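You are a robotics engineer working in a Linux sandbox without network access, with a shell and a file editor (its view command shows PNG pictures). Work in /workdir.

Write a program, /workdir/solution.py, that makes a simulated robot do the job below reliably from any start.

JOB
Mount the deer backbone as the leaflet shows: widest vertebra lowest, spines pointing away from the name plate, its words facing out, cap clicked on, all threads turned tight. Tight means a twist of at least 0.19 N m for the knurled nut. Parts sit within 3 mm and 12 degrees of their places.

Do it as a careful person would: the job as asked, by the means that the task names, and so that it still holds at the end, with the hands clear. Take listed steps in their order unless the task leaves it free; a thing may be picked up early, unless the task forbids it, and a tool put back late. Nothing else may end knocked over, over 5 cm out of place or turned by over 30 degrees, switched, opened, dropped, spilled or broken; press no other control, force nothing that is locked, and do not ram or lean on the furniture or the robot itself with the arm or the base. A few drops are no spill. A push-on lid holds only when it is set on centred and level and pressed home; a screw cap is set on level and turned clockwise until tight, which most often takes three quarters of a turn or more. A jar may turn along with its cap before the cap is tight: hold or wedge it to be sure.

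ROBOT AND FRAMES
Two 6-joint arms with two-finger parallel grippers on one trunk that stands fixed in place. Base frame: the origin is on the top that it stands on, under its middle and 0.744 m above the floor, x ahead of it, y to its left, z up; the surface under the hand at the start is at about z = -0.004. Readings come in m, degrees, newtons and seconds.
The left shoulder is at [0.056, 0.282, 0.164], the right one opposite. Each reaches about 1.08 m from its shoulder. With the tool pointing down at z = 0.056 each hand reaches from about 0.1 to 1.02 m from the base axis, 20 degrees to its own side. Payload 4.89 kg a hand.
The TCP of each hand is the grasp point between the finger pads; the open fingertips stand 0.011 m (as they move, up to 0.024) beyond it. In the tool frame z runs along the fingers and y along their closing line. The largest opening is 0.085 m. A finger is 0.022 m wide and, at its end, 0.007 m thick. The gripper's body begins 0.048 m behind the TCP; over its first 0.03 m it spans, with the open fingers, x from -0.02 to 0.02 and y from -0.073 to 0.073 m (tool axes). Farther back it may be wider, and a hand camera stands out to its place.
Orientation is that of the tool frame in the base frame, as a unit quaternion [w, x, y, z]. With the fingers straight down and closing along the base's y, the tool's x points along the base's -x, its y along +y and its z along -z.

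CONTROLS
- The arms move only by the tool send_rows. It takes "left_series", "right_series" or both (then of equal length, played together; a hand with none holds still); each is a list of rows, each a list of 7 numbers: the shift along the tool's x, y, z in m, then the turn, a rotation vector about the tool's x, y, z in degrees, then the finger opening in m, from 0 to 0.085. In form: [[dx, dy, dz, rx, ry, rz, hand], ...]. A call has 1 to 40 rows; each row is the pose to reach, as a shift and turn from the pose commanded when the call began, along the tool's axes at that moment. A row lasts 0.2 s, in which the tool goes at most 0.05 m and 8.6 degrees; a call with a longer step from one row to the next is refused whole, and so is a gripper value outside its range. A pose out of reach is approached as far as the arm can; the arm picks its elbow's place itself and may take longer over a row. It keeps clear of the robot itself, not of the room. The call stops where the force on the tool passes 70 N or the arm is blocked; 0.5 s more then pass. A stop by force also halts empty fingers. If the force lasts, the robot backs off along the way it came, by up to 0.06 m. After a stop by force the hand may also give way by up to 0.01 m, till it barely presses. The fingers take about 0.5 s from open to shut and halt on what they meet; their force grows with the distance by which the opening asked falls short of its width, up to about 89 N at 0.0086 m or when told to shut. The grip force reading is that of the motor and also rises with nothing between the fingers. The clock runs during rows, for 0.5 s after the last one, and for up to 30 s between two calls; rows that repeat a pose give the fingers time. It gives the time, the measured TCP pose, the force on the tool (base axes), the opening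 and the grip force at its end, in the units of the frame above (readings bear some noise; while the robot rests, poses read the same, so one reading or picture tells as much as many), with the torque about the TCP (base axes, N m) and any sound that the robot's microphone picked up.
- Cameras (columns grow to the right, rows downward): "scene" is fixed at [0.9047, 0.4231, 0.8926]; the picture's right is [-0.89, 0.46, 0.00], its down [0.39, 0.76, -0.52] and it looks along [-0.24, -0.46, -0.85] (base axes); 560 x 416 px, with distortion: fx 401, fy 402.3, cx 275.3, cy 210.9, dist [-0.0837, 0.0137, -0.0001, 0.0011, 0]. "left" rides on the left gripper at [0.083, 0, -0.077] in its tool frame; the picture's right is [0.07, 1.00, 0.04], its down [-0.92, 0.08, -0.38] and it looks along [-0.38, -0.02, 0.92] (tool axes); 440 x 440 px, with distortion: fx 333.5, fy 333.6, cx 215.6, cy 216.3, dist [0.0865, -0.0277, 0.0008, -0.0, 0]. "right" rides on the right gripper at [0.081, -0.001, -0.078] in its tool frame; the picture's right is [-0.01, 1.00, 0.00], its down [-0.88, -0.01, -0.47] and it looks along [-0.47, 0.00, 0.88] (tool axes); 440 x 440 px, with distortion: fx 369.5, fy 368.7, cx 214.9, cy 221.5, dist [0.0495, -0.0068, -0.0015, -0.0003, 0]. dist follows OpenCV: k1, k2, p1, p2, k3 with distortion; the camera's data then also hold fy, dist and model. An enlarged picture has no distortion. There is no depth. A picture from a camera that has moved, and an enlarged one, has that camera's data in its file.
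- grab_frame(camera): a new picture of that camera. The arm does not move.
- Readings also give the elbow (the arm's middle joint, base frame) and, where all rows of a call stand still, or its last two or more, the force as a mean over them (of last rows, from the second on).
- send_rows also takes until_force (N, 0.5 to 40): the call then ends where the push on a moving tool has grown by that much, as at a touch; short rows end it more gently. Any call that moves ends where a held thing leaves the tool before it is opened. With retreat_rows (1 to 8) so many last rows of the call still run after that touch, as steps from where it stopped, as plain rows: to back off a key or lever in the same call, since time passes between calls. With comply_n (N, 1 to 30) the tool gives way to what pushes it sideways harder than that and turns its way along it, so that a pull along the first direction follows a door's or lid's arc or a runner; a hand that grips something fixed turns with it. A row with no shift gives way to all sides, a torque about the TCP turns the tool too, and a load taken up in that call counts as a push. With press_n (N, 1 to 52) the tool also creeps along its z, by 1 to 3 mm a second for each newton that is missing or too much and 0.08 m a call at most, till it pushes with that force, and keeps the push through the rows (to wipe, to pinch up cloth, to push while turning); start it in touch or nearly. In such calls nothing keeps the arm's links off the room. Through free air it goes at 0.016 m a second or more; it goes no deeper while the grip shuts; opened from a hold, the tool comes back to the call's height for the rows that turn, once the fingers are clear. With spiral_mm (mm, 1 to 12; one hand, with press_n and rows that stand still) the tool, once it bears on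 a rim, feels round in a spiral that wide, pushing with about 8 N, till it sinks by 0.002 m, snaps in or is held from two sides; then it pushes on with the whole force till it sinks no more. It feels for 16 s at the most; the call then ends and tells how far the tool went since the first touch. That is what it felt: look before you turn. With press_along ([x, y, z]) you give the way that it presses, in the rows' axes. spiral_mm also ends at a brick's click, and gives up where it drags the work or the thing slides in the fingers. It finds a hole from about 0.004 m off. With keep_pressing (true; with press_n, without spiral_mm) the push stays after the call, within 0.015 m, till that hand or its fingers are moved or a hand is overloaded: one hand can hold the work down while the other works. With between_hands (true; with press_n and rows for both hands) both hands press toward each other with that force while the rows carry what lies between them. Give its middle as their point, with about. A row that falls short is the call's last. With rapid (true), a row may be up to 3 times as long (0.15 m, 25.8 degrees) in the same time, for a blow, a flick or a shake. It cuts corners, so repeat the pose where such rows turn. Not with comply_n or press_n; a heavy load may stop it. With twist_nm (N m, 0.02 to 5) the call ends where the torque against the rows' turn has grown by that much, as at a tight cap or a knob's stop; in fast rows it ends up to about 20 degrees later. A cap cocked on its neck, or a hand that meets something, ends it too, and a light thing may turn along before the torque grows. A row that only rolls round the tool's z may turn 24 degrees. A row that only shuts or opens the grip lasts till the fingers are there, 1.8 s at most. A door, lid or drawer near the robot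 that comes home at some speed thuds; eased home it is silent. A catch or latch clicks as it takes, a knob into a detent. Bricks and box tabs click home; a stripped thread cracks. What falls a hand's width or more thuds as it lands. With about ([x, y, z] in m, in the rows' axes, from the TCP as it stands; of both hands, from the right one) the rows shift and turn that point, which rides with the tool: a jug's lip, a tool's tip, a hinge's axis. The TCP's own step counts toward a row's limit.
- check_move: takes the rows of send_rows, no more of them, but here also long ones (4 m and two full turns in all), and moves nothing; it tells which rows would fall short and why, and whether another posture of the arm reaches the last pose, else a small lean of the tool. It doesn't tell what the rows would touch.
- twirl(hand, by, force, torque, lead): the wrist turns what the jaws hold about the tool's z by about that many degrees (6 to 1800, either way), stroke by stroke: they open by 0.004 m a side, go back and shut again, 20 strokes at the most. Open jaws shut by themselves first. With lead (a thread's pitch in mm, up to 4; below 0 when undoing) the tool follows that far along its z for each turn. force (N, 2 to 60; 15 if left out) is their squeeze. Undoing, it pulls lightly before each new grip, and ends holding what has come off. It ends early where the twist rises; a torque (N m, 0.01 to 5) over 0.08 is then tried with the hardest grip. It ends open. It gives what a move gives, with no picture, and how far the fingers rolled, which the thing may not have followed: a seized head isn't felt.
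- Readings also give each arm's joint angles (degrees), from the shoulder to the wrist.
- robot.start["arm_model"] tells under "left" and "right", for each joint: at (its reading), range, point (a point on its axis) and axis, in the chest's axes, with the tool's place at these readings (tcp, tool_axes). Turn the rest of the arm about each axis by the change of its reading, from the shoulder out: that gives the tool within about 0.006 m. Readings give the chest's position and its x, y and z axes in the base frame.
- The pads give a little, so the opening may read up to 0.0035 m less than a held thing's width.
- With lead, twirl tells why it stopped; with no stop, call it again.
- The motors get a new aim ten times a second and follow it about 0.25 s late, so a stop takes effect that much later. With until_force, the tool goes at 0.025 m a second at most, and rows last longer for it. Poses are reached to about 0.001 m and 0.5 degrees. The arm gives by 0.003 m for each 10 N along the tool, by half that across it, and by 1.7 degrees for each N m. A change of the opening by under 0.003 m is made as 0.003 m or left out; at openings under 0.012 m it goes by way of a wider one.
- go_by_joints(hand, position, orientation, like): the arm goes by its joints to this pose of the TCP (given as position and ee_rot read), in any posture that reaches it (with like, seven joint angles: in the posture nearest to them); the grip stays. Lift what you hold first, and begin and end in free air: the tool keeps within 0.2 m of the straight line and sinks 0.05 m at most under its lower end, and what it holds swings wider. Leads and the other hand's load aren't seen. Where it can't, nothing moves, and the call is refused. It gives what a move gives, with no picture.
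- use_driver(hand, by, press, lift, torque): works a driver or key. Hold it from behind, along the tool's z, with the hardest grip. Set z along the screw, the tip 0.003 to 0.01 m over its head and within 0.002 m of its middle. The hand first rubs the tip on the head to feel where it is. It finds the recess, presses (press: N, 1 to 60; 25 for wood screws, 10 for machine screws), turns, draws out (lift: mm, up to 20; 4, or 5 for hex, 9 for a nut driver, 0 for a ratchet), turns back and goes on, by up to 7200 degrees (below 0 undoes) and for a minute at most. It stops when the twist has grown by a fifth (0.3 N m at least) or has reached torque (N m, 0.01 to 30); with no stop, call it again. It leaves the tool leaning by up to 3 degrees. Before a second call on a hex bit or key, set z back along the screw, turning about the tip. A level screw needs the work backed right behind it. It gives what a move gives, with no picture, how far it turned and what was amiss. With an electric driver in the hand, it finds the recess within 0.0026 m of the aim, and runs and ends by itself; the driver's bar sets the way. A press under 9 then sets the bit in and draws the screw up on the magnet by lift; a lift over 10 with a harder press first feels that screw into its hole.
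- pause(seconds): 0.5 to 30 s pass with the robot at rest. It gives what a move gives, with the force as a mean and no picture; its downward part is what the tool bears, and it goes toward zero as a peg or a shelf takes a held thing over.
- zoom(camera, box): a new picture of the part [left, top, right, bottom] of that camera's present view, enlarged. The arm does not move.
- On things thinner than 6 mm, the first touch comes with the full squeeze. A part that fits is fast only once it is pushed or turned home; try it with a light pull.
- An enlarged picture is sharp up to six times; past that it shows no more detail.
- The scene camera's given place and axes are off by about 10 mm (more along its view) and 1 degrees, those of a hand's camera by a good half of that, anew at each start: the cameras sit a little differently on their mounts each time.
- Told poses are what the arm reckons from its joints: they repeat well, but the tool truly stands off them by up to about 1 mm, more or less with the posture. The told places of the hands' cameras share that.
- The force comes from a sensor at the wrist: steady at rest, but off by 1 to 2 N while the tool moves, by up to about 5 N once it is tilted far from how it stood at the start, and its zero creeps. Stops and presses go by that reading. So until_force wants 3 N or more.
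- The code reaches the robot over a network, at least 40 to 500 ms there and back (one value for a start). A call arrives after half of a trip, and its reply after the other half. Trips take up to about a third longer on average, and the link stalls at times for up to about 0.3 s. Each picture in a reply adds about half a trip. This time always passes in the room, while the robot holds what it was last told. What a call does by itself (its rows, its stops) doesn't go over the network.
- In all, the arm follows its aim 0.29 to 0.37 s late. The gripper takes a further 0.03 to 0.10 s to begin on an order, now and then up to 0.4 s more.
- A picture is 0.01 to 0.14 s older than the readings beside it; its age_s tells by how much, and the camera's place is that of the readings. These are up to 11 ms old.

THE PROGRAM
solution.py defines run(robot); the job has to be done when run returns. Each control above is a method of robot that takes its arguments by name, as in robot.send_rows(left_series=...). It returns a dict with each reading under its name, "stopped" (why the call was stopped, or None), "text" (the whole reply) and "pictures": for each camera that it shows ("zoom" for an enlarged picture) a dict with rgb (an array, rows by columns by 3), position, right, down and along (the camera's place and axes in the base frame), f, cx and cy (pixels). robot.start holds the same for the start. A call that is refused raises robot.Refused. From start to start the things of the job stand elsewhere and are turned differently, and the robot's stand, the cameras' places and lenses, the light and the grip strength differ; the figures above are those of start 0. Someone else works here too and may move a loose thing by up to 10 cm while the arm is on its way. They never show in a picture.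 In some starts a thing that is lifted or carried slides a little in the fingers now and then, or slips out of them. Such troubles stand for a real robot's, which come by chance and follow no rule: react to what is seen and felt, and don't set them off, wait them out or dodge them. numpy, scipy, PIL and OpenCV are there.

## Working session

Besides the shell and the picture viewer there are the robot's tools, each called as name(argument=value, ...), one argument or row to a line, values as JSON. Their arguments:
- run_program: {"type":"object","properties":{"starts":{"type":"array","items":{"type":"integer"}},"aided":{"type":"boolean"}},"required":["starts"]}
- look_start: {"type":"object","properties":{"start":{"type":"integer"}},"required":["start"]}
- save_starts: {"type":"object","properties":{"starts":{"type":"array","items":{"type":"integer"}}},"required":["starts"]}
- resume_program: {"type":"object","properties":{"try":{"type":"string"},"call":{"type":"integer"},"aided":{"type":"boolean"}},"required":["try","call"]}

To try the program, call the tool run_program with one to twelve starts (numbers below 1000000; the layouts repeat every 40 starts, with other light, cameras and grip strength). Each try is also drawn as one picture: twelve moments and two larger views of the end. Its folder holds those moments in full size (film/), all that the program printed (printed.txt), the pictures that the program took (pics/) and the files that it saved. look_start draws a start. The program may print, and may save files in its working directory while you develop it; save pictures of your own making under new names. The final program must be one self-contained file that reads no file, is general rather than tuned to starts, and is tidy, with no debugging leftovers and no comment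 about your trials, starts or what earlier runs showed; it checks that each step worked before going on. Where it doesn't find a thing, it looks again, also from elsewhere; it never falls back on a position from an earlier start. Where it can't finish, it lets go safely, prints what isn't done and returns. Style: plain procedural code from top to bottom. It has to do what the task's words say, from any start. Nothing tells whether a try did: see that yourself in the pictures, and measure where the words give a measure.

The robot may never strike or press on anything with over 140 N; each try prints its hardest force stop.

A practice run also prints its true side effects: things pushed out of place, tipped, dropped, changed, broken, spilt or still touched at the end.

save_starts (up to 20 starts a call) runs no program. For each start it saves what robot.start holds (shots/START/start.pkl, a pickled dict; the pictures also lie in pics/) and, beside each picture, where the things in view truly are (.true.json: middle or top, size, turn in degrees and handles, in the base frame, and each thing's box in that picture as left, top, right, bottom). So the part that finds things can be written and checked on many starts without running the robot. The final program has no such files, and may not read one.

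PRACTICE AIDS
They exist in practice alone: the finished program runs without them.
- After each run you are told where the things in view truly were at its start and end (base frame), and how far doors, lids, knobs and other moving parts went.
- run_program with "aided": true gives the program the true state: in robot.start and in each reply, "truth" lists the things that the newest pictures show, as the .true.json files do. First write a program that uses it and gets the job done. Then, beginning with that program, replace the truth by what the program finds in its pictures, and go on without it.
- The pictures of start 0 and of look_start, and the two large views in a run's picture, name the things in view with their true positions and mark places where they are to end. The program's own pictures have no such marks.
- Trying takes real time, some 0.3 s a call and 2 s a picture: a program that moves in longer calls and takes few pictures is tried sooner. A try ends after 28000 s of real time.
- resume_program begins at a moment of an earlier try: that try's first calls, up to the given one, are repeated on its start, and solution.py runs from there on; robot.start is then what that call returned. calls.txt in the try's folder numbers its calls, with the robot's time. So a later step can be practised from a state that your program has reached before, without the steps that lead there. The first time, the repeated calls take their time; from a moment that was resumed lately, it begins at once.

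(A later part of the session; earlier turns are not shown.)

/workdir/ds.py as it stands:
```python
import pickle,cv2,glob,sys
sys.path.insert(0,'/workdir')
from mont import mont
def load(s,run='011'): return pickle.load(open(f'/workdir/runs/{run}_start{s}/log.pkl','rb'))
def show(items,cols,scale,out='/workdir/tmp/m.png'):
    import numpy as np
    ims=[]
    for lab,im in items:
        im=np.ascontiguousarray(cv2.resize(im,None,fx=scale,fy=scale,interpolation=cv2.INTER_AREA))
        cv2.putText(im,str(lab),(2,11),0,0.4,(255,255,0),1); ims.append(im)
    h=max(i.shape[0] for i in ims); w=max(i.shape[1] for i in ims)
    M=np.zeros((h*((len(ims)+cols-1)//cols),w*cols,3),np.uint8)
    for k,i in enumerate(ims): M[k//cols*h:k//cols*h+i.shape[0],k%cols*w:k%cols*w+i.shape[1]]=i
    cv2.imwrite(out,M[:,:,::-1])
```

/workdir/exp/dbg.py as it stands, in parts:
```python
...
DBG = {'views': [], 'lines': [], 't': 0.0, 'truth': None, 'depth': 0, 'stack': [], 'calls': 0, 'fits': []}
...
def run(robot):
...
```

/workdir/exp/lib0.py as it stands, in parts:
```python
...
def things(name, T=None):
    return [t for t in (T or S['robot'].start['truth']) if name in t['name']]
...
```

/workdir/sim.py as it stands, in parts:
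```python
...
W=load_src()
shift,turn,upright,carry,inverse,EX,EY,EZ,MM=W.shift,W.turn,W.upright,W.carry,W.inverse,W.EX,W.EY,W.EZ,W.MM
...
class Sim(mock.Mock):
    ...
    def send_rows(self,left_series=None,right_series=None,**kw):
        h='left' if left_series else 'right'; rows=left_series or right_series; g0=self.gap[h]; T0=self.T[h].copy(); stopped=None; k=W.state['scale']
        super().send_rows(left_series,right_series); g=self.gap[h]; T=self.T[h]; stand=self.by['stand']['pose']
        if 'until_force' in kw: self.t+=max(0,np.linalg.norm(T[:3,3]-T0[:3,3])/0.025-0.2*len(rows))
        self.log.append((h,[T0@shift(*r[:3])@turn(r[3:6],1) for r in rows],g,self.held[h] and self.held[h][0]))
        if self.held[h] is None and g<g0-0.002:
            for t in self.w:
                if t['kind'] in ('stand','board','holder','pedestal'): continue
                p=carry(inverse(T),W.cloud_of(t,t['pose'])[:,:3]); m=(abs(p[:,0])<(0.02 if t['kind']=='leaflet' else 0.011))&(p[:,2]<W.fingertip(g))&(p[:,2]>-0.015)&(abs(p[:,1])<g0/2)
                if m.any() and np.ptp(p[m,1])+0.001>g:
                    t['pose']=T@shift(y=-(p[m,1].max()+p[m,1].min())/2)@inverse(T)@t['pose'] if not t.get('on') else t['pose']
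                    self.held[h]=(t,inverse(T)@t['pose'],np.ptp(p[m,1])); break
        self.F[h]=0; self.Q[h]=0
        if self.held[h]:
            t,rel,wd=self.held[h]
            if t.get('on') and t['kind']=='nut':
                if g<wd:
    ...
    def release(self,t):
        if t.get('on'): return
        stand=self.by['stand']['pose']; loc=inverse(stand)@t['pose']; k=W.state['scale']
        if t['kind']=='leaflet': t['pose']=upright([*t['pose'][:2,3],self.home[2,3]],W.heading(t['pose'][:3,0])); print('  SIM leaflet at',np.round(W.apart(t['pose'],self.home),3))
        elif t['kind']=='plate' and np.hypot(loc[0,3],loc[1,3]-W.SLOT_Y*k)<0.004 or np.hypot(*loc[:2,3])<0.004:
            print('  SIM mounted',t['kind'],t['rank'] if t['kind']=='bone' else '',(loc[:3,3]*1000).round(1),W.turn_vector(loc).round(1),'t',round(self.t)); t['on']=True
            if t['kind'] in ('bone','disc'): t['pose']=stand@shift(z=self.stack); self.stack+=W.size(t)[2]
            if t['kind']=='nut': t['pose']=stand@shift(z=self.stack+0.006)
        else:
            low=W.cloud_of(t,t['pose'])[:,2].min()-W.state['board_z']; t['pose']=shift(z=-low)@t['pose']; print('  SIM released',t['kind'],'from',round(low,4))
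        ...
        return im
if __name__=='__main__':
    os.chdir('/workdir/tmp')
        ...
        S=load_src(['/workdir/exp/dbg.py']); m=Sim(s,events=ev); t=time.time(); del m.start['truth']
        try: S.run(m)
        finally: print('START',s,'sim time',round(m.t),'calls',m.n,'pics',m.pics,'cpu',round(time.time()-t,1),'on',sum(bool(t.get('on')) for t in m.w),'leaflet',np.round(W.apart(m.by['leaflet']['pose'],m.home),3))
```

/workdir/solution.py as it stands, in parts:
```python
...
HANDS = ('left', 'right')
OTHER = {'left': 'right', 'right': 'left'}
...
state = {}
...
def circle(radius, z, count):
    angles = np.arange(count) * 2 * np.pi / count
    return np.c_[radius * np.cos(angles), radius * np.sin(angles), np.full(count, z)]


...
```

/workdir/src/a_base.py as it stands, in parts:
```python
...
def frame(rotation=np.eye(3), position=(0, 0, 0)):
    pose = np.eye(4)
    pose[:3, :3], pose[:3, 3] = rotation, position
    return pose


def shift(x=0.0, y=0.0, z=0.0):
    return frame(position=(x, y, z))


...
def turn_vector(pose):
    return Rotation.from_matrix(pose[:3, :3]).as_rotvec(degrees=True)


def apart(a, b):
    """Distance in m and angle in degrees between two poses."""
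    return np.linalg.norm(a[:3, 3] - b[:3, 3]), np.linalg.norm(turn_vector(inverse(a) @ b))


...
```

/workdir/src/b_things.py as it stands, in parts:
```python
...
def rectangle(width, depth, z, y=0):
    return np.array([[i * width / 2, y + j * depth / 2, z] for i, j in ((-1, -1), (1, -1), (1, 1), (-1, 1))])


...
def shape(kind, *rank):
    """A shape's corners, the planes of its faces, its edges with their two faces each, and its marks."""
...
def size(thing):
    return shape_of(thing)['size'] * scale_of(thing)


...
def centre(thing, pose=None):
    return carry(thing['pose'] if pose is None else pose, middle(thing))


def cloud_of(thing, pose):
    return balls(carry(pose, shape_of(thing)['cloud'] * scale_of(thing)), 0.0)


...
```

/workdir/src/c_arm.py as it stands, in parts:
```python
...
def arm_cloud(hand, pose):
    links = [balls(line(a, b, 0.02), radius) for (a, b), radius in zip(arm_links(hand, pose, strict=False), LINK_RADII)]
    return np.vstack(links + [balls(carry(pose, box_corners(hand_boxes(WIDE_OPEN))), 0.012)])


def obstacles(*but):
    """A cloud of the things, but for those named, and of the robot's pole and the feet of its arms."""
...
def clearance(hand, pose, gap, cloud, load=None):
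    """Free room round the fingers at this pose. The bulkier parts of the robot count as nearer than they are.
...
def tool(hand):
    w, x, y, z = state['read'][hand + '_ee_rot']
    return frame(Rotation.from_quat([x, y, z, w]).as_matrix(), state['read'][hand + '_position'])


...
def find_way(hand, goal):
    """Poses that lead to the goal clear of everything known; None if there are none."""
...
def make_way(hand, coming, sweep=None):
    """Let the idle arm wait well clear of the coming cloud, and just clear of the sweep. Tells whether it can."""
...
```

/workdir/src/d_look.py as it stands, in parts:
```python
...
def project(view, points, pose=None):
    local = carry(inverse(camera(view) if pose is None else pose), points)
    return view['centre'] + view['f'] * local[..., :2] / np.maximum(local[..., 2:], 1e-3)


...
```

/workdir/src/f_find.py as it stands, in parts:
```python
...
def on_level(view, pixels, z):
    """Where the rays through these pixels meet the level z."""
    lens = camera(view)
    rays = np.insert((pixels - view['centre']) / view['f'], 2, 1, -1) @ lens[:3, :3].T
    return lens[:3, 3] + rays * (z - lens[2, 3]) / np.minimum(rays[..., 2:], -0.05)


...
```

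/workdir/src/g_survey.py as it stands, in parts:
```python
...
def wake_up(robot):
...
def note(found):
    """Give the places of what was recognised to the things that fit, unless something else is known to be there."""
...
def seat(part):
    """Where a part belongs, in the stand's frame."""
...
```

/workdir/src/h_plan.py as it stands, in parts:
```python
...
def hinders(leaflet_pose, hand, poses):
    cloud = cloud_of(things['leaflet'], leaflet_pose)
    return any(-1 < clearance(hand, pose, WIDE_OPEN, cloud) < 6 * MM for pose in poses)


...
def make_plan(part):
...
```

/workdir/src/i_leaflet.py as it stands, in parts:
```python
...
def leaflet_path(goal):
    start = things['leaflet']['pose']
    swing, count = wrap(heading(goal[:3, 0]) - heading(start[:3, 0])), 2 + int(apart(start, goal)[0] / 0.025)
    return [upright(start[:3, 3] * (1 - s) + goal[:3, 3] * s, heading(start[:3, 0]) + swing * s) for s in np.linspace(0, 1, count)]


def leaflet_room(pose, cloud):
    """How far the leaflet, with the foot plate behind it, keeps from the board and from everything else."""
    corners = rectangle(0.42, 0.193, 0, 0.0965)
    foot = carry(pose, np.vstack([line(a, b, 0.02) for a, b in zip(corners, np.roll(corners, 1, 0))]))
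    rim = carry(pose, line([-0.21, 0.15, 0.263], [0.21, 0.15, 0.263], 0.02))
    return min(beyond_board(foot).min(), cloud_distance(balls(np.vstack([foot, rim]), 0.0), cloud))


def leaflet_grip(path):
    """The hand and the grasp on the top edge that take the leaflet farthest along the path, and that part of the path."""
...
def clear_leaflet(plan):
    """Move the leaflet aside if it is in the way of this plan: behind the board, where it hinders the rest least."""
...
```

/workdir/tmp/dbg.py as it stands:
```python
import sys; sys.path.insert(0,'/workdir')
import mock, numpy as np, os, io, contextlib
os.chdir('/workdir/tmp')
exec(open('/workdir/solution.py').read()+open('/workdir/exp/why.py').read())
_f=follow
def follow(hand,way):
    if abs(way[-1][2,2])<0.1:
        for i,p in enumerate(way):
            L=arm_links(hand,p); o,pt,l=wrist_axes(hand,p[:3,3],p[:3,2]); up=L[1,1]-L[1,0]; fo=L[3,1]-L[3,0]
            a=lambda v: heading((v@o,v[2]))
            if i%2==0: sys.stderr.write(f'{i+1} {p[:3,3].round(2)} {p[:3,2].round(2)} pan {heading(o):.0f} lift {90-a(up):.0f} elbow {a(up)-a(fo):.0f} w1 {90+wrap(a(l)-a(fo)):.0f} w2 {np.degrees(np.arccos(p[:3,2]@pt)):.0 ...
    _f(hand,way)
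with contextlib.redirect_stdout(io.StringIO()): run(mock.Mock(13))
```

```bash
cd /workdir && sed -i "s/p=carry(inverse(T),W.cloud_of(t,t\['pose'\])\[:,:3\]); m=/p=carry(inverse(T)@t['pose'],np.vstack([W.shape_of(t)['cloud'],W.shape_of(t)['corners']])*W.scale_of(t)); m=/" sim.py && grep -B3 -A14 -m1 'look_closely.*cork disc 1' tmp/log.txt | cut -c1-220; export OMP_NUM_THREADS=1; time python sim.py 0; grep -v ' \. ' tmp/log.txt | tail -30 | cut -c1-200
```

```text
  117.9 c102     = make_plan {cost=4.4647 hand=left grasp={pose=<3.9 1.0 25.4 y-165.0 l180.0> width=0.0248 gap=0.0378 cost=2.6000 final=True} spin=120} cpu 1.4
  117.9 c102   clear_leaflet {cost=4.4647 hand=left grasp={pose=<3.9 1.0 25.4 y-165.0 l180.0> width=0.0248 gap=0.0378 cost=2.6000 final=True} spin=120}
  117.9 c102     = clear_leaflet None cpu 0.0
  117.9 c102   look_closely left cork disc 1 74.3912
  120.5 c103     . r 7  <296.0 -191.6 384.0 y-170.7 l180.0> g67.9/67.9 G 0 F [0, 0, 0] Q 0  
  125.0 c104     . l 19  <627.0 -40.3 146.0 y74.4 l158.0> g85.0/85.0 G 0 F [0, 0, 0] Q 0  
  125.0 c105     recognise [disc] view68 [222.7161, 221.1326] 0.0250
  125.0 c105       = recognise [[0.7724 disc3 <633.6 12.6 13.7 y89.2 l20.6>]] cpu 0.1
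  125.0 c105     = look_closely view68 cpu 0.4
  125.0 c105   make_plan cork disc 1
  125.0 c105     = make_plan {cost=5.2609 hand=left grasp={pose=<-1.8 6.8 25.4 y105.0 l180.0> width=0.0248 gap=0.0378 cost=3.3500 final=True} spin=200} cpu 1.4
  125.0 c105   pick_up left cork disc 1 {pose=<-1.8 6.8 25.4 y105.0 l180.0> width=0.0248 gap=0.0378 cost=3.3500 final=True} view68
  129.6 c106     . l 17  <637.2 5.3 99.7 y-167.5 l159.3> g37.8/37.8 G 0 F [0, 0, 0] Q 0  
  129.6 c107     fit cork disc 1 [68, 69] <633.6 12.6 13.7 y86.6 l20.6> -> <635.2 11.8 29.6 y86.5 l6.7> [0.24 0.23]
  129.6 c107     fit cork disc 1 [68, 69] <635.5 11.6 29.6 y86.5 l0.0> -> <635.0 11.2 30.9 y88.6 l0.0> [0.24 0.34]
  129.6 c107     TROUBLE the cork disc 1 is not where it was
  130.9 c108   . l 1  <637.2 5.3 99.7 y-167.5 l159.3> g37.8/37.8 G 0 F [0, 0, 0] Q 0  
  132.3 c109   . l 3  <638.2 -0.1 159.4 y-167.5 l159.3> g37.8/37.8 G 0 F [0, 0, 0] Q 0  
  SIM mounted bone 0 [  0.2   0.  186.9] [-0.   0.  -0.1] t 116
Trying again: the cork disc 1 is not where it was
  SIM mounted disc  [  0.1  -0.1 188.5] [  -0.     0.  -110.4] t 164
  SIM mounted bone 1 [  0.2   0.1 187.1] [ 0. -0. -0.] t 201
  SIM mounted disc  [  0.1  -0.2 188.5] [   0.     0.  -107.4] t 234
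  SIM mounted bone 2 [  0.1   0.1 187.1] [-0.  0. -0.] t 268
  SIM mounted disc  [  0.2  -0.1 188.5] [   0.     0.  -118.5] t 302
Trying again: the leaflet could not be moved
Trying again: the leaflet could not be moved
Trying again: the leaflet could not be moved
Trying again: the leaflet could not be moved
Trying again: the leaflet could not be moved
Trying again: the leaflet could not be moved
Trying again: the leaflet could not be moved
Giving up: the leaflet could not be moved
Not mounted: ['vertebra 4', 'cork disc 4', 'vertebra 5', 'cork disc 5', 'vertebra 6', 'nut', 'cap', 'name plate']
t 368.14999999999935 calls 274 views 129 cpu 122
START 0 sim time 369 calls 145 pics 129 cpu 121.5 on 6 leaflet [0. 0.]
  345.7 c257 try_mounting vertebra 4
  345.7 c257   make_plan vertebra 4
  345.7 c257     = make_plan {cost=3.3401 hand=right grasp={pose=<0.0 15.3 22.2 y0.0 l180.0> width=0.0578 gap=0.0708 cost=0.0000 final=True} spin=0} cpu 0.1
  345.7 c257   clear_leaflet {cost=3.3401 hand=right grasp={pose=<0.0 15.3 22.2 y0.0 l180.0> width=0.0578 gap=0.0708 cost=0.0000 final=True} spin=0}
  345.7 c257     move_leaflet <393.4 -205.0 -4.7 y103.0 l0.0>
  345.7 c257       measure_leaflet
  351.7 c262         find_leaflet [view123 view124] <316.7 -140.8 -4.7 y105.0 l0.0>
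  351.7 c262           = find_leaflet <316.7 -140.8 -4.7 y105.0 l0.0> cpu 0.3
  351.7 c262         = measure_leaflet None cpu 0.8
  353.9 c263       TROUBLE the leaflet could not be moved
  353.9 c263     TROUBLE the leaflet could not be moved
  353.9 c263   TROUBLE the leaflet could not be moved
  353.9 c263 try_mounting vertebra 4
  353.9 c263   make_plan vertebra 4
  353.9 c263     = make_plan {cost=3.3401 hand=right grasp={pose=<0.0 15.3 22.2 y0.0 l180.0> width=0.0578 gap=0.0708 cost=0.0000 final=True} spin=0} cpu 0.1
  353.9 c263   clear_leaflet {cost=3.3401 hand=right grasp={pose=<0.0 15.3 22.2 y0.0 l180.0> width=0.0578 gap=0.0708 cost=0.0000 final=True} spin=0}
  353.9 c263     move_leaflet <393.4 -205.0 -4.7 y103.0 l0.0>
  353.9 c263       measure_leaflet
  359.9 c268         find_leaflet [view125 view126] <316.7 -140.8 -4.7 y105.0 l0.0>
  359.9 c268           = find_leaflet <316.7 -140.8 -4.7 y105.0 l0.0> cpu 0.3
  359.9 c268         = measure_leaflet None cpu 0.8
  362.1 c269       TROUBLE the leaflet could not be moved
  362.1 c269     TROUBLE the leaflet could not be moved
  362.1 c269   TROUBLE the leaflet could not be moved
  362.1 c269 move_leaflet <316.9 -140.5 -4.7 y105.0 l0.0>
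  362.1 c269   measure_leaflet
  368.1 c274     find_leaflet [view127 view128] <316.7 -140.8 -4.7 y105.0 l0.0>
  368.1 c274       = find_leaflet <316.7 -140.8 -4.7 y105.0 l0.0> cpu 0.3
  368.1 c274     = measure_leaflet None cpu 0.8
  368.1 c274   = move_leaflet None cpu 0.8
real	2m2.241s
user	2m1.376s
sys	0m0.740s
```

```bash
cd /workdir && python - <<'E'
s=open('sim.py').read()
s=s.replace("if __name__=='__main__':",'''def oracle(S,m):
    m.render=lambda C,f,cx,cy,n: np.zeros((8,8,3),np.float32)
    S.develop=lambda v: dict(v,open=np.ones(v['rgb'].shape[:2],bool))
    parts=[t for t in m.w if t['kind'] not in ('board','leaflet','pedestal')]
    def fit(thing,guess,views,doubt,reach=0,others=(),calibrate=(),scale_doubt=0):
        if calibrate: S.state['scale']=W.state['scale']
        F=views[0]['tool'] if S.DBG['stack'][-1]=='measure_hold' else np.eye(4)
        t=min((t for t in m.w if t['kind']==thing['kind']),key=lambda t:np.linalg.norm(t['pose'][:3,3]-(F@guess)[:3,3]))
        p=inverse(F)@t['pose']
        if thing['kind'] in S.ROUND: p=W.frame(guess[:3,:3],p[:3,3])
        return (p,np.full(len(views),0.8)) if W.apart(p,guess)[0]<0.02 else (guess,np.full(len(views),0.1))
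    S.fit=fit; S.matches=lambda th,g,*a:[(0.5,g[0])]
    S.find_board=S.refit_board=lambda *a: m.by['board']['pose'].copy(); S.find_leaflet=lambda *a: m.by['leaflet']['pose'].copy()
    S.spots=lambda v:[p for p in (S.project(v,W.centre(t)*[1,1,0]) for t in parts) if (p>20).all() and (p<420).all()]
    S.recognise=lambda kinds,v,px,reach:[(0.8,dict(kind=t['kind'],rank=t.get('rank',0)),t['pose'].copy()) for t in parts if t['kind'] in kinds and not t.get('on') and np.linalg.norm((S.on_level(v,px,S.state['board_z'])-W.centre(t))[:2])<reach+0.01]
if __name__=='__main__':''').replace("        try: S.run(m)","        if os.environ.get('OR'): oracle(S,m)\n        os.makedirs(f'/workdir/tmp/s{s}',exist_ok=True); os.chdir(f'/workdir/tmp/s{s}')\n        try: S.run(m)")
s=s.replace("print('  SIM mounted'","os.environ.get('OR') or print('  SIM mounted'")
open('sim.py','w').write(s)
E
export OMP_NUM_THREADS=1; (OR=1 timeout 560 python sim.py 0 1 2 3 4 5 6 7 8 > tmp/a.txt 2>&1 &  OR=1 timeout 560 python sim.py 9 10 11 12 13 14 15 16 18 19 > tmp/b.txt 2>&1; wait); cat tmp/a.txt tmp/b.txt | uniq -c | cut -c1-200
```

```text
      7 Trying again: the leaflet could not be moved
      1 Giving up: the leaflet could not be moved
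      1 Not mounted: ['vertebra 4', 'cork disc 4', 'vertebra 5', 'cork disc 5', 'vertebra 6', 'nut', 'cap', 'name plate']
      1 t 347.6499999999996 calls 251 views 112 cpu 63
      1 START 0 sim time 348 calls 139 pics 112 cpu 62.7 on 6 leaflet [0. 0.]
      7 Trying again: the leaflet is in the way, and there is no other place for it
      1 Giving up: the leaflet is in the way, and there is no other place for it
      1 Not mounted: ['vertebra 1', 'cork disc 1', 'vertebra 2', 'cork disc 2', 'vertebra 3', 'cork disc 3', 'vertebra 4', 'cork disc 4', 'vertebra 5', 'cork disc 5', 'vertebra 6', 'nut', 'cap', 'name
      1 t 73.89999999999995 calls 54 views 36 cpu 100
      1 START 1 sim time 74 calls 18 pics 36 cpu 37.3 on 0 leaflet [0. 0.]
      7 Trying again: the leaflet could not be moved
      1 Giving up: the leaflet could not be moved
      1 Not mounted: ['vertebra 1', 'cork disc 1', 'vertebra 2', 'cork disc 2', 'vertebra 3', 'cork disc 3', 'vertebra 4', 'cork disc 4', 'vertebra 5', 'cork disc 5', 'vertebra 6', 'nut', 'cap', 'name
      1 t 112.65000000000005 calls 89 views 50 cpu 174
      1 START 2 sim time 113 calls 39 pics 50 cpu 74.7 on 0 leaflet [0. 0.]
      7 Trying again: the leaflet could not be moved
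      1 Giving up: the leaflet could not be moved
      1 Not mounted: ['vertebra 1', 'cork disc 1', 'vertebra 2', 'cork disc 2', 'vertebra 3', 'cork disc 3', 'vertebra 4', 'cork disc 4', 'vertebra 5', 'cork disc 5', 'vertebra 6', 'nut', 'cap', 'name
      1 t 124.59999999999998 calls 91 views 51 cpu 236
      1 START 3 sim time 125 calls 40 pics 51 cpu 62.5 on 0 leaflet [0. 0.]
      7 Trying again: the leaflet could not be moved
      1 Giving up: the leaflet could not be moved
      1 Not mounted: ['vertebra 1', 'cork disc 1', 'vertebra 2', 'cork disc 2', 'vertebra 3', 'cork disc 3', 'vertebra 4', 'cork disc 4', 'vertebra 5', 'cork disc 5', 'vertebra 6', 'nut', 'cap', 'name
      1 t 111.74999999999996 calls 87 views 50 cpu 280
      1 START 4 sim time 112 calls 37 pics 50 cpu 44.3 on 0 leaflet [0. 0.]
      7 Trying again: the leaflet could not be moved
      1 Giving up: the leaflet could not be moved
      1 Not mounted: ['cap', 'name plate']
      1 t 689.5000000000008 calls 450 views 164 cpu 336
      1 START 5 sim time 690 calls 286 pics 164 cpu 57.2 on 12 leaflet [0. 0.]
      7 Trying again: the leaflet is in the way, and there is no other place for it
      1 Giving up: the leaflet is in the way, and there is no other place for it
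      1 Not mounted: ['vertebra 1', 'cork disc 1', 'vertebra 2', 'cork disc 2', 'vertebra 3', 'cork disc 3', 'vertebra 4', 'cork disc 4', 'vertebra 5', 'cork disc 5', 'vertebra 6', 'nut', 'cap', 'name
      1 t 74.69999999999997 calls 54 views 36 cpu 385
      1 START 6 sim time 75 calls 18 pics 36 cpu 49.7 on 0 leaflet [0. 0.]
      1 Trying again: the stand could not be measured
      7 Trying again: the leaflet could not be moved
      1 Giving up: the leaflet could not be moved
      1 Not mounted: ['vertebra 1', 'cork disc 1', 'vertebra 2', 'cork disc 2', 'vertebra 3', 'cork disc 3', 'vertebra 4', 'cork disc 4', 'vertebra 5', 'cork disc 5', 'vertebra 6', 'nut', 'cap', 'name
      1 t 130.59999999999994 calls 101 views 53 cpu 473
      1 START 7 sim time 131 calls 48 pics 53 cpu 88.4 on 0 leaflet [0. 0.]
      7 Trying again: the leaflet could not be moved
      1 Giving up: the leaflet could not be moved
      1 Not mounted: ['vertebra 4', 'cork disc 4', 'vertebra 5', 'cork disc 5', 'vertebra 6', 'nut', 'cap', 'name plate']
      1 t 340.7499999999998 calls 241 views 112 cpu 526
      1 START 8 sim time 341 calls 129 pics 112 cpu 52.7 on 6 leaflet [0. 0.]
```

```bash
cd /workdir && grep -A16 -m1 ' clear_leaflet' tmp/s3/log.txt | cut -c1-200; cat > tmp/lf.py <<'E'
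exec(open('/workdir/dev.py').read())
import sim
def setup(s):
    m=sim.Sim(s); wake_up(m); state['scale']=sim.W.state['scale']; state['board_z']=sim.W.state['board_z']; state['stand_z']={h:state['board_z'] for h in HANDS}
    for t in m.w:
        if t['kind'] in ('board','leaflet'): things[t['kind']]['pose']=t['pose'].copy()
    note([(1,dict(kind=t['kind'],rank=t.get('rank',0)),t['pose'].copy()) for t in m.w if t['kind'] not in ('board','leaflet','pedestal')])
    things['leaflet']['home']=things['leaflet']['pose']; return m
def top(arms=(),extra=(),label=''):
    im=np.full((420,560,3),255,np.uint8); px=lambda p:(int(280-p[1]*400),int(380-p[0]*400))
    b=things['board']; cv2.polylines(im,[np.array([px(p) for p in carry(b['pose'],rectangle(*size(b)[:2],0))])],True,(0,150,0))
    for p in obstacles(): cv2.circle(im,px(p),int(p[3]*400),(int(min(255,p[2]*900)),0,0) if p[3]==0 and p[2]>0 else (150,150,150),-1)
    for c in extra:
        for p in c: cv2.circle(im,px(p),1,(255,0,255),-1)
    for h,pose in arms:
        for p in arm_cloud(h,pose): cv2.circle(im,px(p),int(p[3]*400),(0,100,255) if p[2]-p[3]<0.27 else (190,220,255),1)
    return (label,im)
E
cat > tmp/t3.py <<'E'
exec(open('/workdir/tmp/lf.py').read())
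ims=[]
for s in [0,1,2,3,4,5,6,7,8,9,10,11,12,13,14,15,16,18,19]:
    setup(s); out=[]; arms=[]; t=time.time()
    for n in PARTS:
        p=things[n]
        try: plan=make_plan(p)
        except Trouble: out.append('NONE'); p['pose']=None; continue
        h=hinders(things['leaflet']['pose'],plan['hand'],plan['poses'])
        out.append(f"{plan['hand'][0]}{plan['cost']:.0f}{'L' if h else ''}{'M' if 'rest' in plan else ''}")
        if h: arms+=[(plan['hand'],q) for q in plan['poses'] if hinders(things['leaflet']['pose'],plan['hand'],[q])][:1]
        p['mounted']=True; p['pose']=things['stand']['pose']@seat(p)
    print(s,' '.join(f'{o:5s}' for o in out),round(time.time()-t),flush=True)
    setup(s); ims.append(top(arms,label=s))
show(ims,5,0.6)
E
OMP_NUM_THREADS=1 python tmp/t3.py
```

```text
   62.6 c51    clear_leaflet {cost=3.8862 hand=right grasp={pose=<-0.0 13.7 22.9 y180.0 l180.0> width=0.0542 gap=0.0672 cost=0.0000 final=True} spin=0}
   62.6 c51      move_leaflet <311.2 -17.8 -6.0 y92.9 l0.0>
   62.6 c51        measure_leaflet
   64.9 c52          . r 4  <360.0 -286.0 384.0 y-80.0 l180.0> g85.0/85.0 G 0 F [0, 0, 0] Q 0  
   69.7 c53          . l 20  <263.3 -148.4 504.6 y82.8 l177.0> g85.0/85.0 G 0 F [0, 0, 0] Q 0  
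   72.4 c55          . l 8  <249.9 164.6 491.5 y82.9 l173.0> g85.0/85.0 G 0 F [0, 0, 0] Q 0  
   72.4 c56          = measure_leaflet None cpu 2.5
   74.4 c57        . l 4  <296.0 191.5 384.0 y96.7 l180.0> g85.0/85.0 G 0 F [0, 0, 0] Q 0  
   74.4 c57        TROUBLE the leaflet could not be moved
   74.4 c57      TROUBLE the leaflet could not be moved
   74.4 c57    TROUBLE the leaflet could not be moved
   74.4 c57  try_mounting vertebra 1
   74.4 c57    make_plan vertebra 1
   74.4 c57      = make_plan {cost=3.8862 hand=right grasp={pose=<-0.0 13.7 22.9 y180.0 l180.0> width=0.0542 gap=0.0672 cost=0.0000 final=True} spin=0} cpu 0.2
   74.4 c57    clear_leaflet {cost=3.8862 hand=right grasp={pose=<-0.0 13.7 22.9 y180.0 l180.0> width=0.0542 gap=0.0672 cost=0.0000 final=True} spin=0}
   74.4 c57      move_leaflet <311.2 -17.8 -6.0 y92.9 l0.0>
   74.4 c57        measure_leaflet
0 r0    l0    r0    l0    r0    l0    r3L   l0    l1    l0    r0    l0    l0    l0    2
1 r3L   l0    l1    l0    r0    l1    l1    l0    r3L   l0    l0    l2    l2    l1    3
2 r3L   l0    r3L   l0    r0    l0    r3L   l0    r7M   l0    l1    l2    l0    l5M   7
3 r3L   l0    r4L   l0    r0    l0    r3L   l0    l3    l0    l0    l0    l0    l0    3
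4 r3L   l0    l1    l0    r0    l0    r4L   l0    r3L   l0    l4    l0    l0    l0    3
5 r0    l0    r0    l0    r0    l0    r0    l0    r0    l0    r0    l0    r9L   r6M   7
6 r3L   l0    l1    l0    r3L   r2    l1    l0    r3L   l0    l0    l0    l2    l0    4
7 r3L   l0    r3L   l0    r3L   l0    r3L   l0    r3L   l0    r3L   l1    l0    l1    5
8 l3    l0    l1    l0    r0    l0    r4L   l0    r0    l0    r0    l0    l10M  r0    8
9 r0    l0    r0    l0    r0    l0    r0    l0    r1    l0    l1    NONE  l2    l8M   10
10 r3L   l1    r1    l1    r0    l1    r1    r0    r3L   l1    r4M   r0    r2    r1    5
11 r4L   l0    r0    l0    r0    l0    r1    l0    r0    l0    r0    l1    l0    l3    4
12 l1    l0    l2    l0    l1    r0    l1    l0    r4L   l0    l0    l0    r2    l1    2
13 r0    l0    r4L   l0    r0    l0    r1    l0    r0    l0    r3L   r0    l4    r0    3
14 l1    l0    l2    l0    l2    NONE  r0    r0    l1    l0    l0    l0    l2    l8M   29
15 r3L   l0    r1    l0    r3L   l0    r0    l0    r3L   l0    r0    l0    l0    l1    3
16 r3L   l0    l1    l0    r0    l1    r0    l0    r4L   l0    l0    l0    NONE  l3    4
18 r3L   l1    r3L   l1    r3L   l0    r3L   r0    r3L   l0    l2    l2    l0    l2    5
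19 r3L   l0    l2    l0    r0    l0    r3L   l0    r0    l0    r13M  r0    l0    l1    7
```

View /workdir/tmp/m.png

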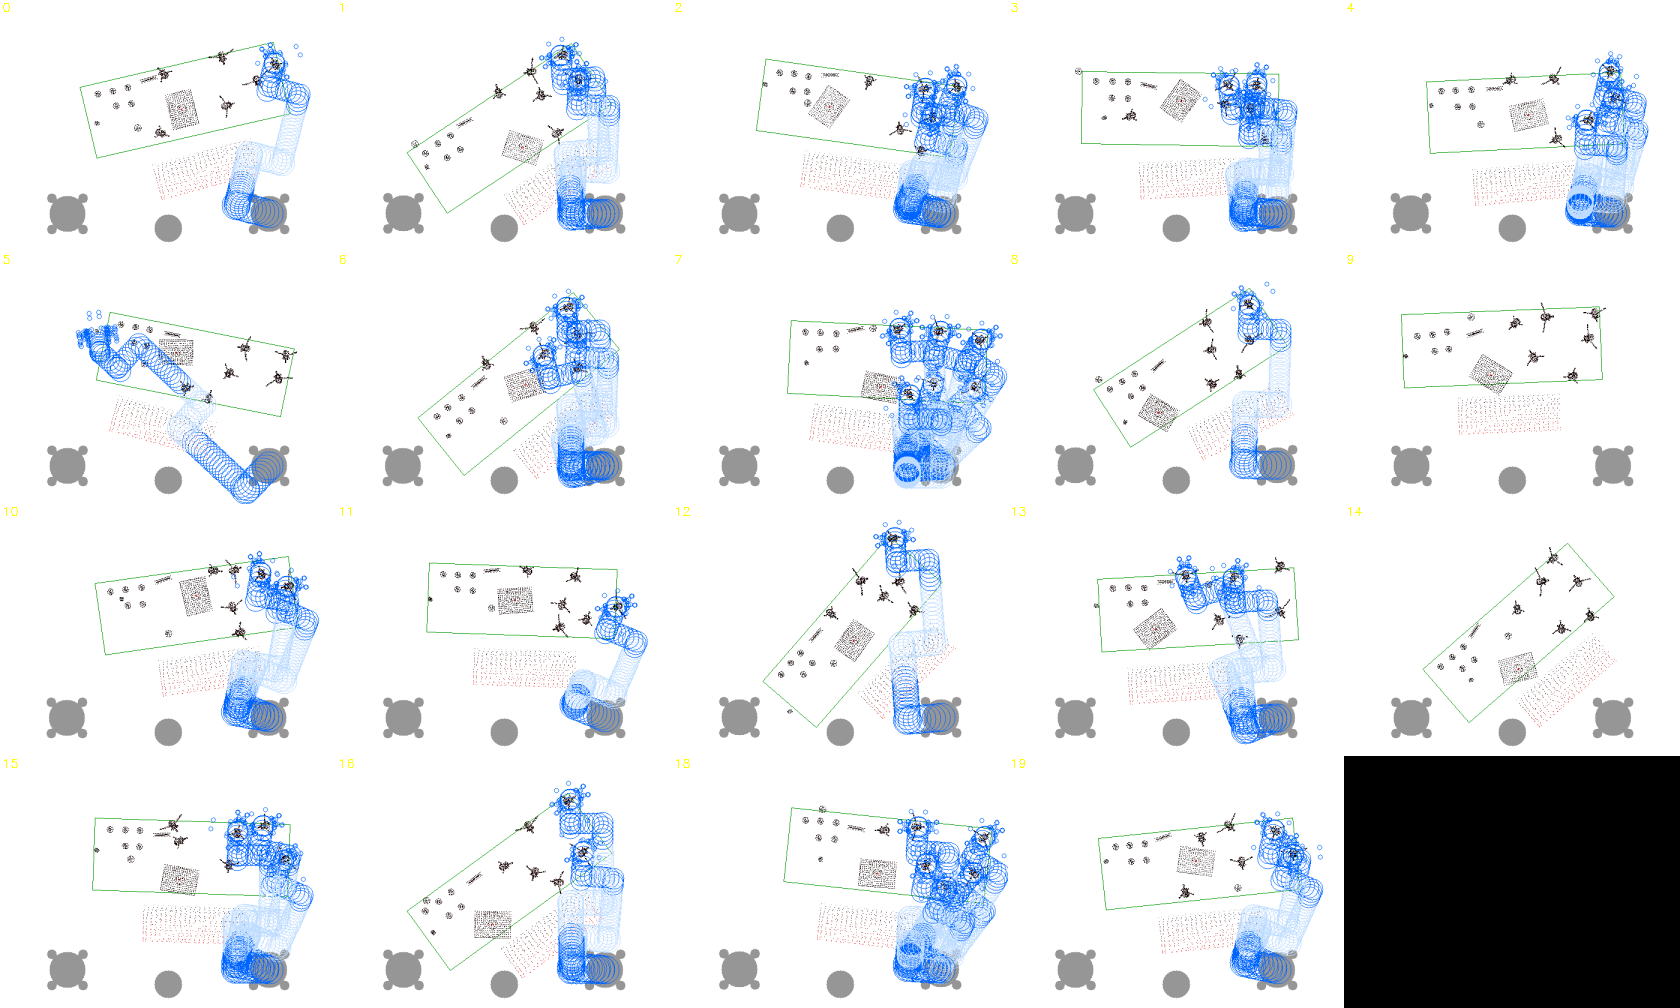

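```bash
cd /workdir && cat > tmp/t4.py <<'E'
exec(open('/workdir/tmp/lf.py').read())
ims=[]
def move_leaflet(goal):
    path=leaflet_path(goal); hand,grasp,p=leaflet_grip(path)
    print('   goal',(inverse(things['leaflet']['pose'])@goal)[:2,3],hand,len(p),len(path),grasp[:3,3],turn_vector(grasp))
    pre=p[0]@grasp@shift(z=-0.06); state['gap'][hand]=0.04
    coming = np.vstack([arm_cloud(hand, pose @ grasp) for pose in p[::3] + p[-1:]]); sweep = np.vstack([cloud_of(things['leaflet'], pose) for pose in p])
    print('   makeway',make_way(OTHER[hand],coming,sweep),'way',find_way(hand,pre) is not None,'clear',clearance(hand,pre,0.085,obstacles()),clearance(hand,pre,0.085,arm_cloud(OTHER[hand],tool(OTHER[hand]))))
    ims.append(top([(hand,p[0]@grasp),(OTHER[hand],tool(OTHER[hand]))],[cloud_of(things['leaflet'],goal)],s))
for s in [0,1,2,3,4,5,6,7,8,10,11,12,13,15,16,18,19]:
    setup(s); first=None; pen=[]
    for n in PARTS[:11:2]:
        plan=make_plan(things[n])
        if hinders(things['leaflet']['pose'],plan['hand'],plan['poses']):
            first=first or plan; c=cloud_of(things['leaflet'],things['leaflet']['pose'])
            pen.append(round(1000*min(clearance(plan['hand'],q,0.085,c) for q in plan['poses'])+8))
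    print(s,pen,'room',round(leaflet_room(things['leaflet']['pose'],obstacles('leaflet')),3))
    try: first and clear_leaflet(first)
    except Trouble as e: print('  ',e)
show(ims,4,0.7)
E
OMP_NUM_THREADS=1 python tmp/t4.py
```

```text
0 [-7] room 0.02
   goal [-0.08 -0.06] left 5 6 [0.06 0.15 0.26] [148.02   6.99  26.1 ]
   makeway True way False clear 0.02346241067269901 0.027918210488981063
1 [-24, -38] room -0.002
   the leaflet is in the way, and there is no other place for it
2 [-18, -20, -11] room 0.048
   goal [ 0.08 -0.03] right 3 5 [0.12 0.15 0.26] [ -13.26 -136.     36.44]
   makeway True way True clear 0.03559142291557109 0.02715056794342864
3 [-2, -6, -26] room 0.027
   goal [ 0.04 -0.03] right 2 3 [-0.18  0.15  0.26] [  -7.33 -155.05   41.55]
   makeway True way True clear 0.026243291721061275 0.026243291721061275
4 [-28, -30, -4] room 0.006
   goal [ 0.04 -0.03] right 2 3 [-0.18  0.15  0.26] [  -7.33 -155.05   41.55]
   makeway True way True clear 0.029464743599167932 0.029464743599167932
5 [] room 0.034
6 [-44, -10, -52] room -0.017
   the leaflet is in the way, and there is no other place for it
7 [-30, -54, -47, -37, -45, -1] room 0.039
   goal [ 0.16 -0.01] right 4 8 [0.12 0.15 0.26] [ -13.26 -136.     36.44]
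   makeway True way False clear 0.008803638149631775 0.032140646794236824
8 [-30] room 0.006
   goal [ 0.01 -0.06] right 4 4 [0.12 0.15 0.26] [148.02  -6.99 -26.1 ]
   makeway True way True clear 0.004568291287385597 0.028782397934579533
10 [-13, -3] room 0.012
   goal [ 0.12 -0.03] left 3 6 [0.12 0.15 0.26] [142.09  13.86  51.72]
   makeway True way True clear 0.03658853464840432 0.030170654723790893
11 [-7] room 0.044
   goal [0.08 0.  ] right 5 5 [0.12 0.15 0.26] [ -13.26 -136.     36.44]
   makeway True way False clear 0.037134673051119844 0.04749527244117664
12 [-52] room 0.008
   the leaflet is in the way, and there is no other place for it
13 [2, 6] room 0.027
   goal [-0.   -0.03] right 3 3 [-0.12  0.15  0.26] [  0.   173.87 -46.59]
   makeway True way True clear 0.02333750634501875 0.024782474898876077
15 [-27, -30, -6] room 0.019
   goal [ 0.08 -0.03] right 3 5 [-0.06  0.15  0.26] [150.   0.   0.]
   makeway True way True clear 0.020687072377910738 0.040668452979272886
16 [2, -35] room 0.017
   the leaflet is in the way, and there is no other place for it
18 [-54, -37, -53, -36, -18] room 0.012
   goal [ 0.12 -0.03] right 3 6 [0.18 0.15 0.26] [ -13.26 -136.     36.44]
   makeway True way False clear 0.04584864428244898 0.022823703546672087
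19 [-32, -27] room -0.01
   the leaflet is in the way, and there is no other place for it
```

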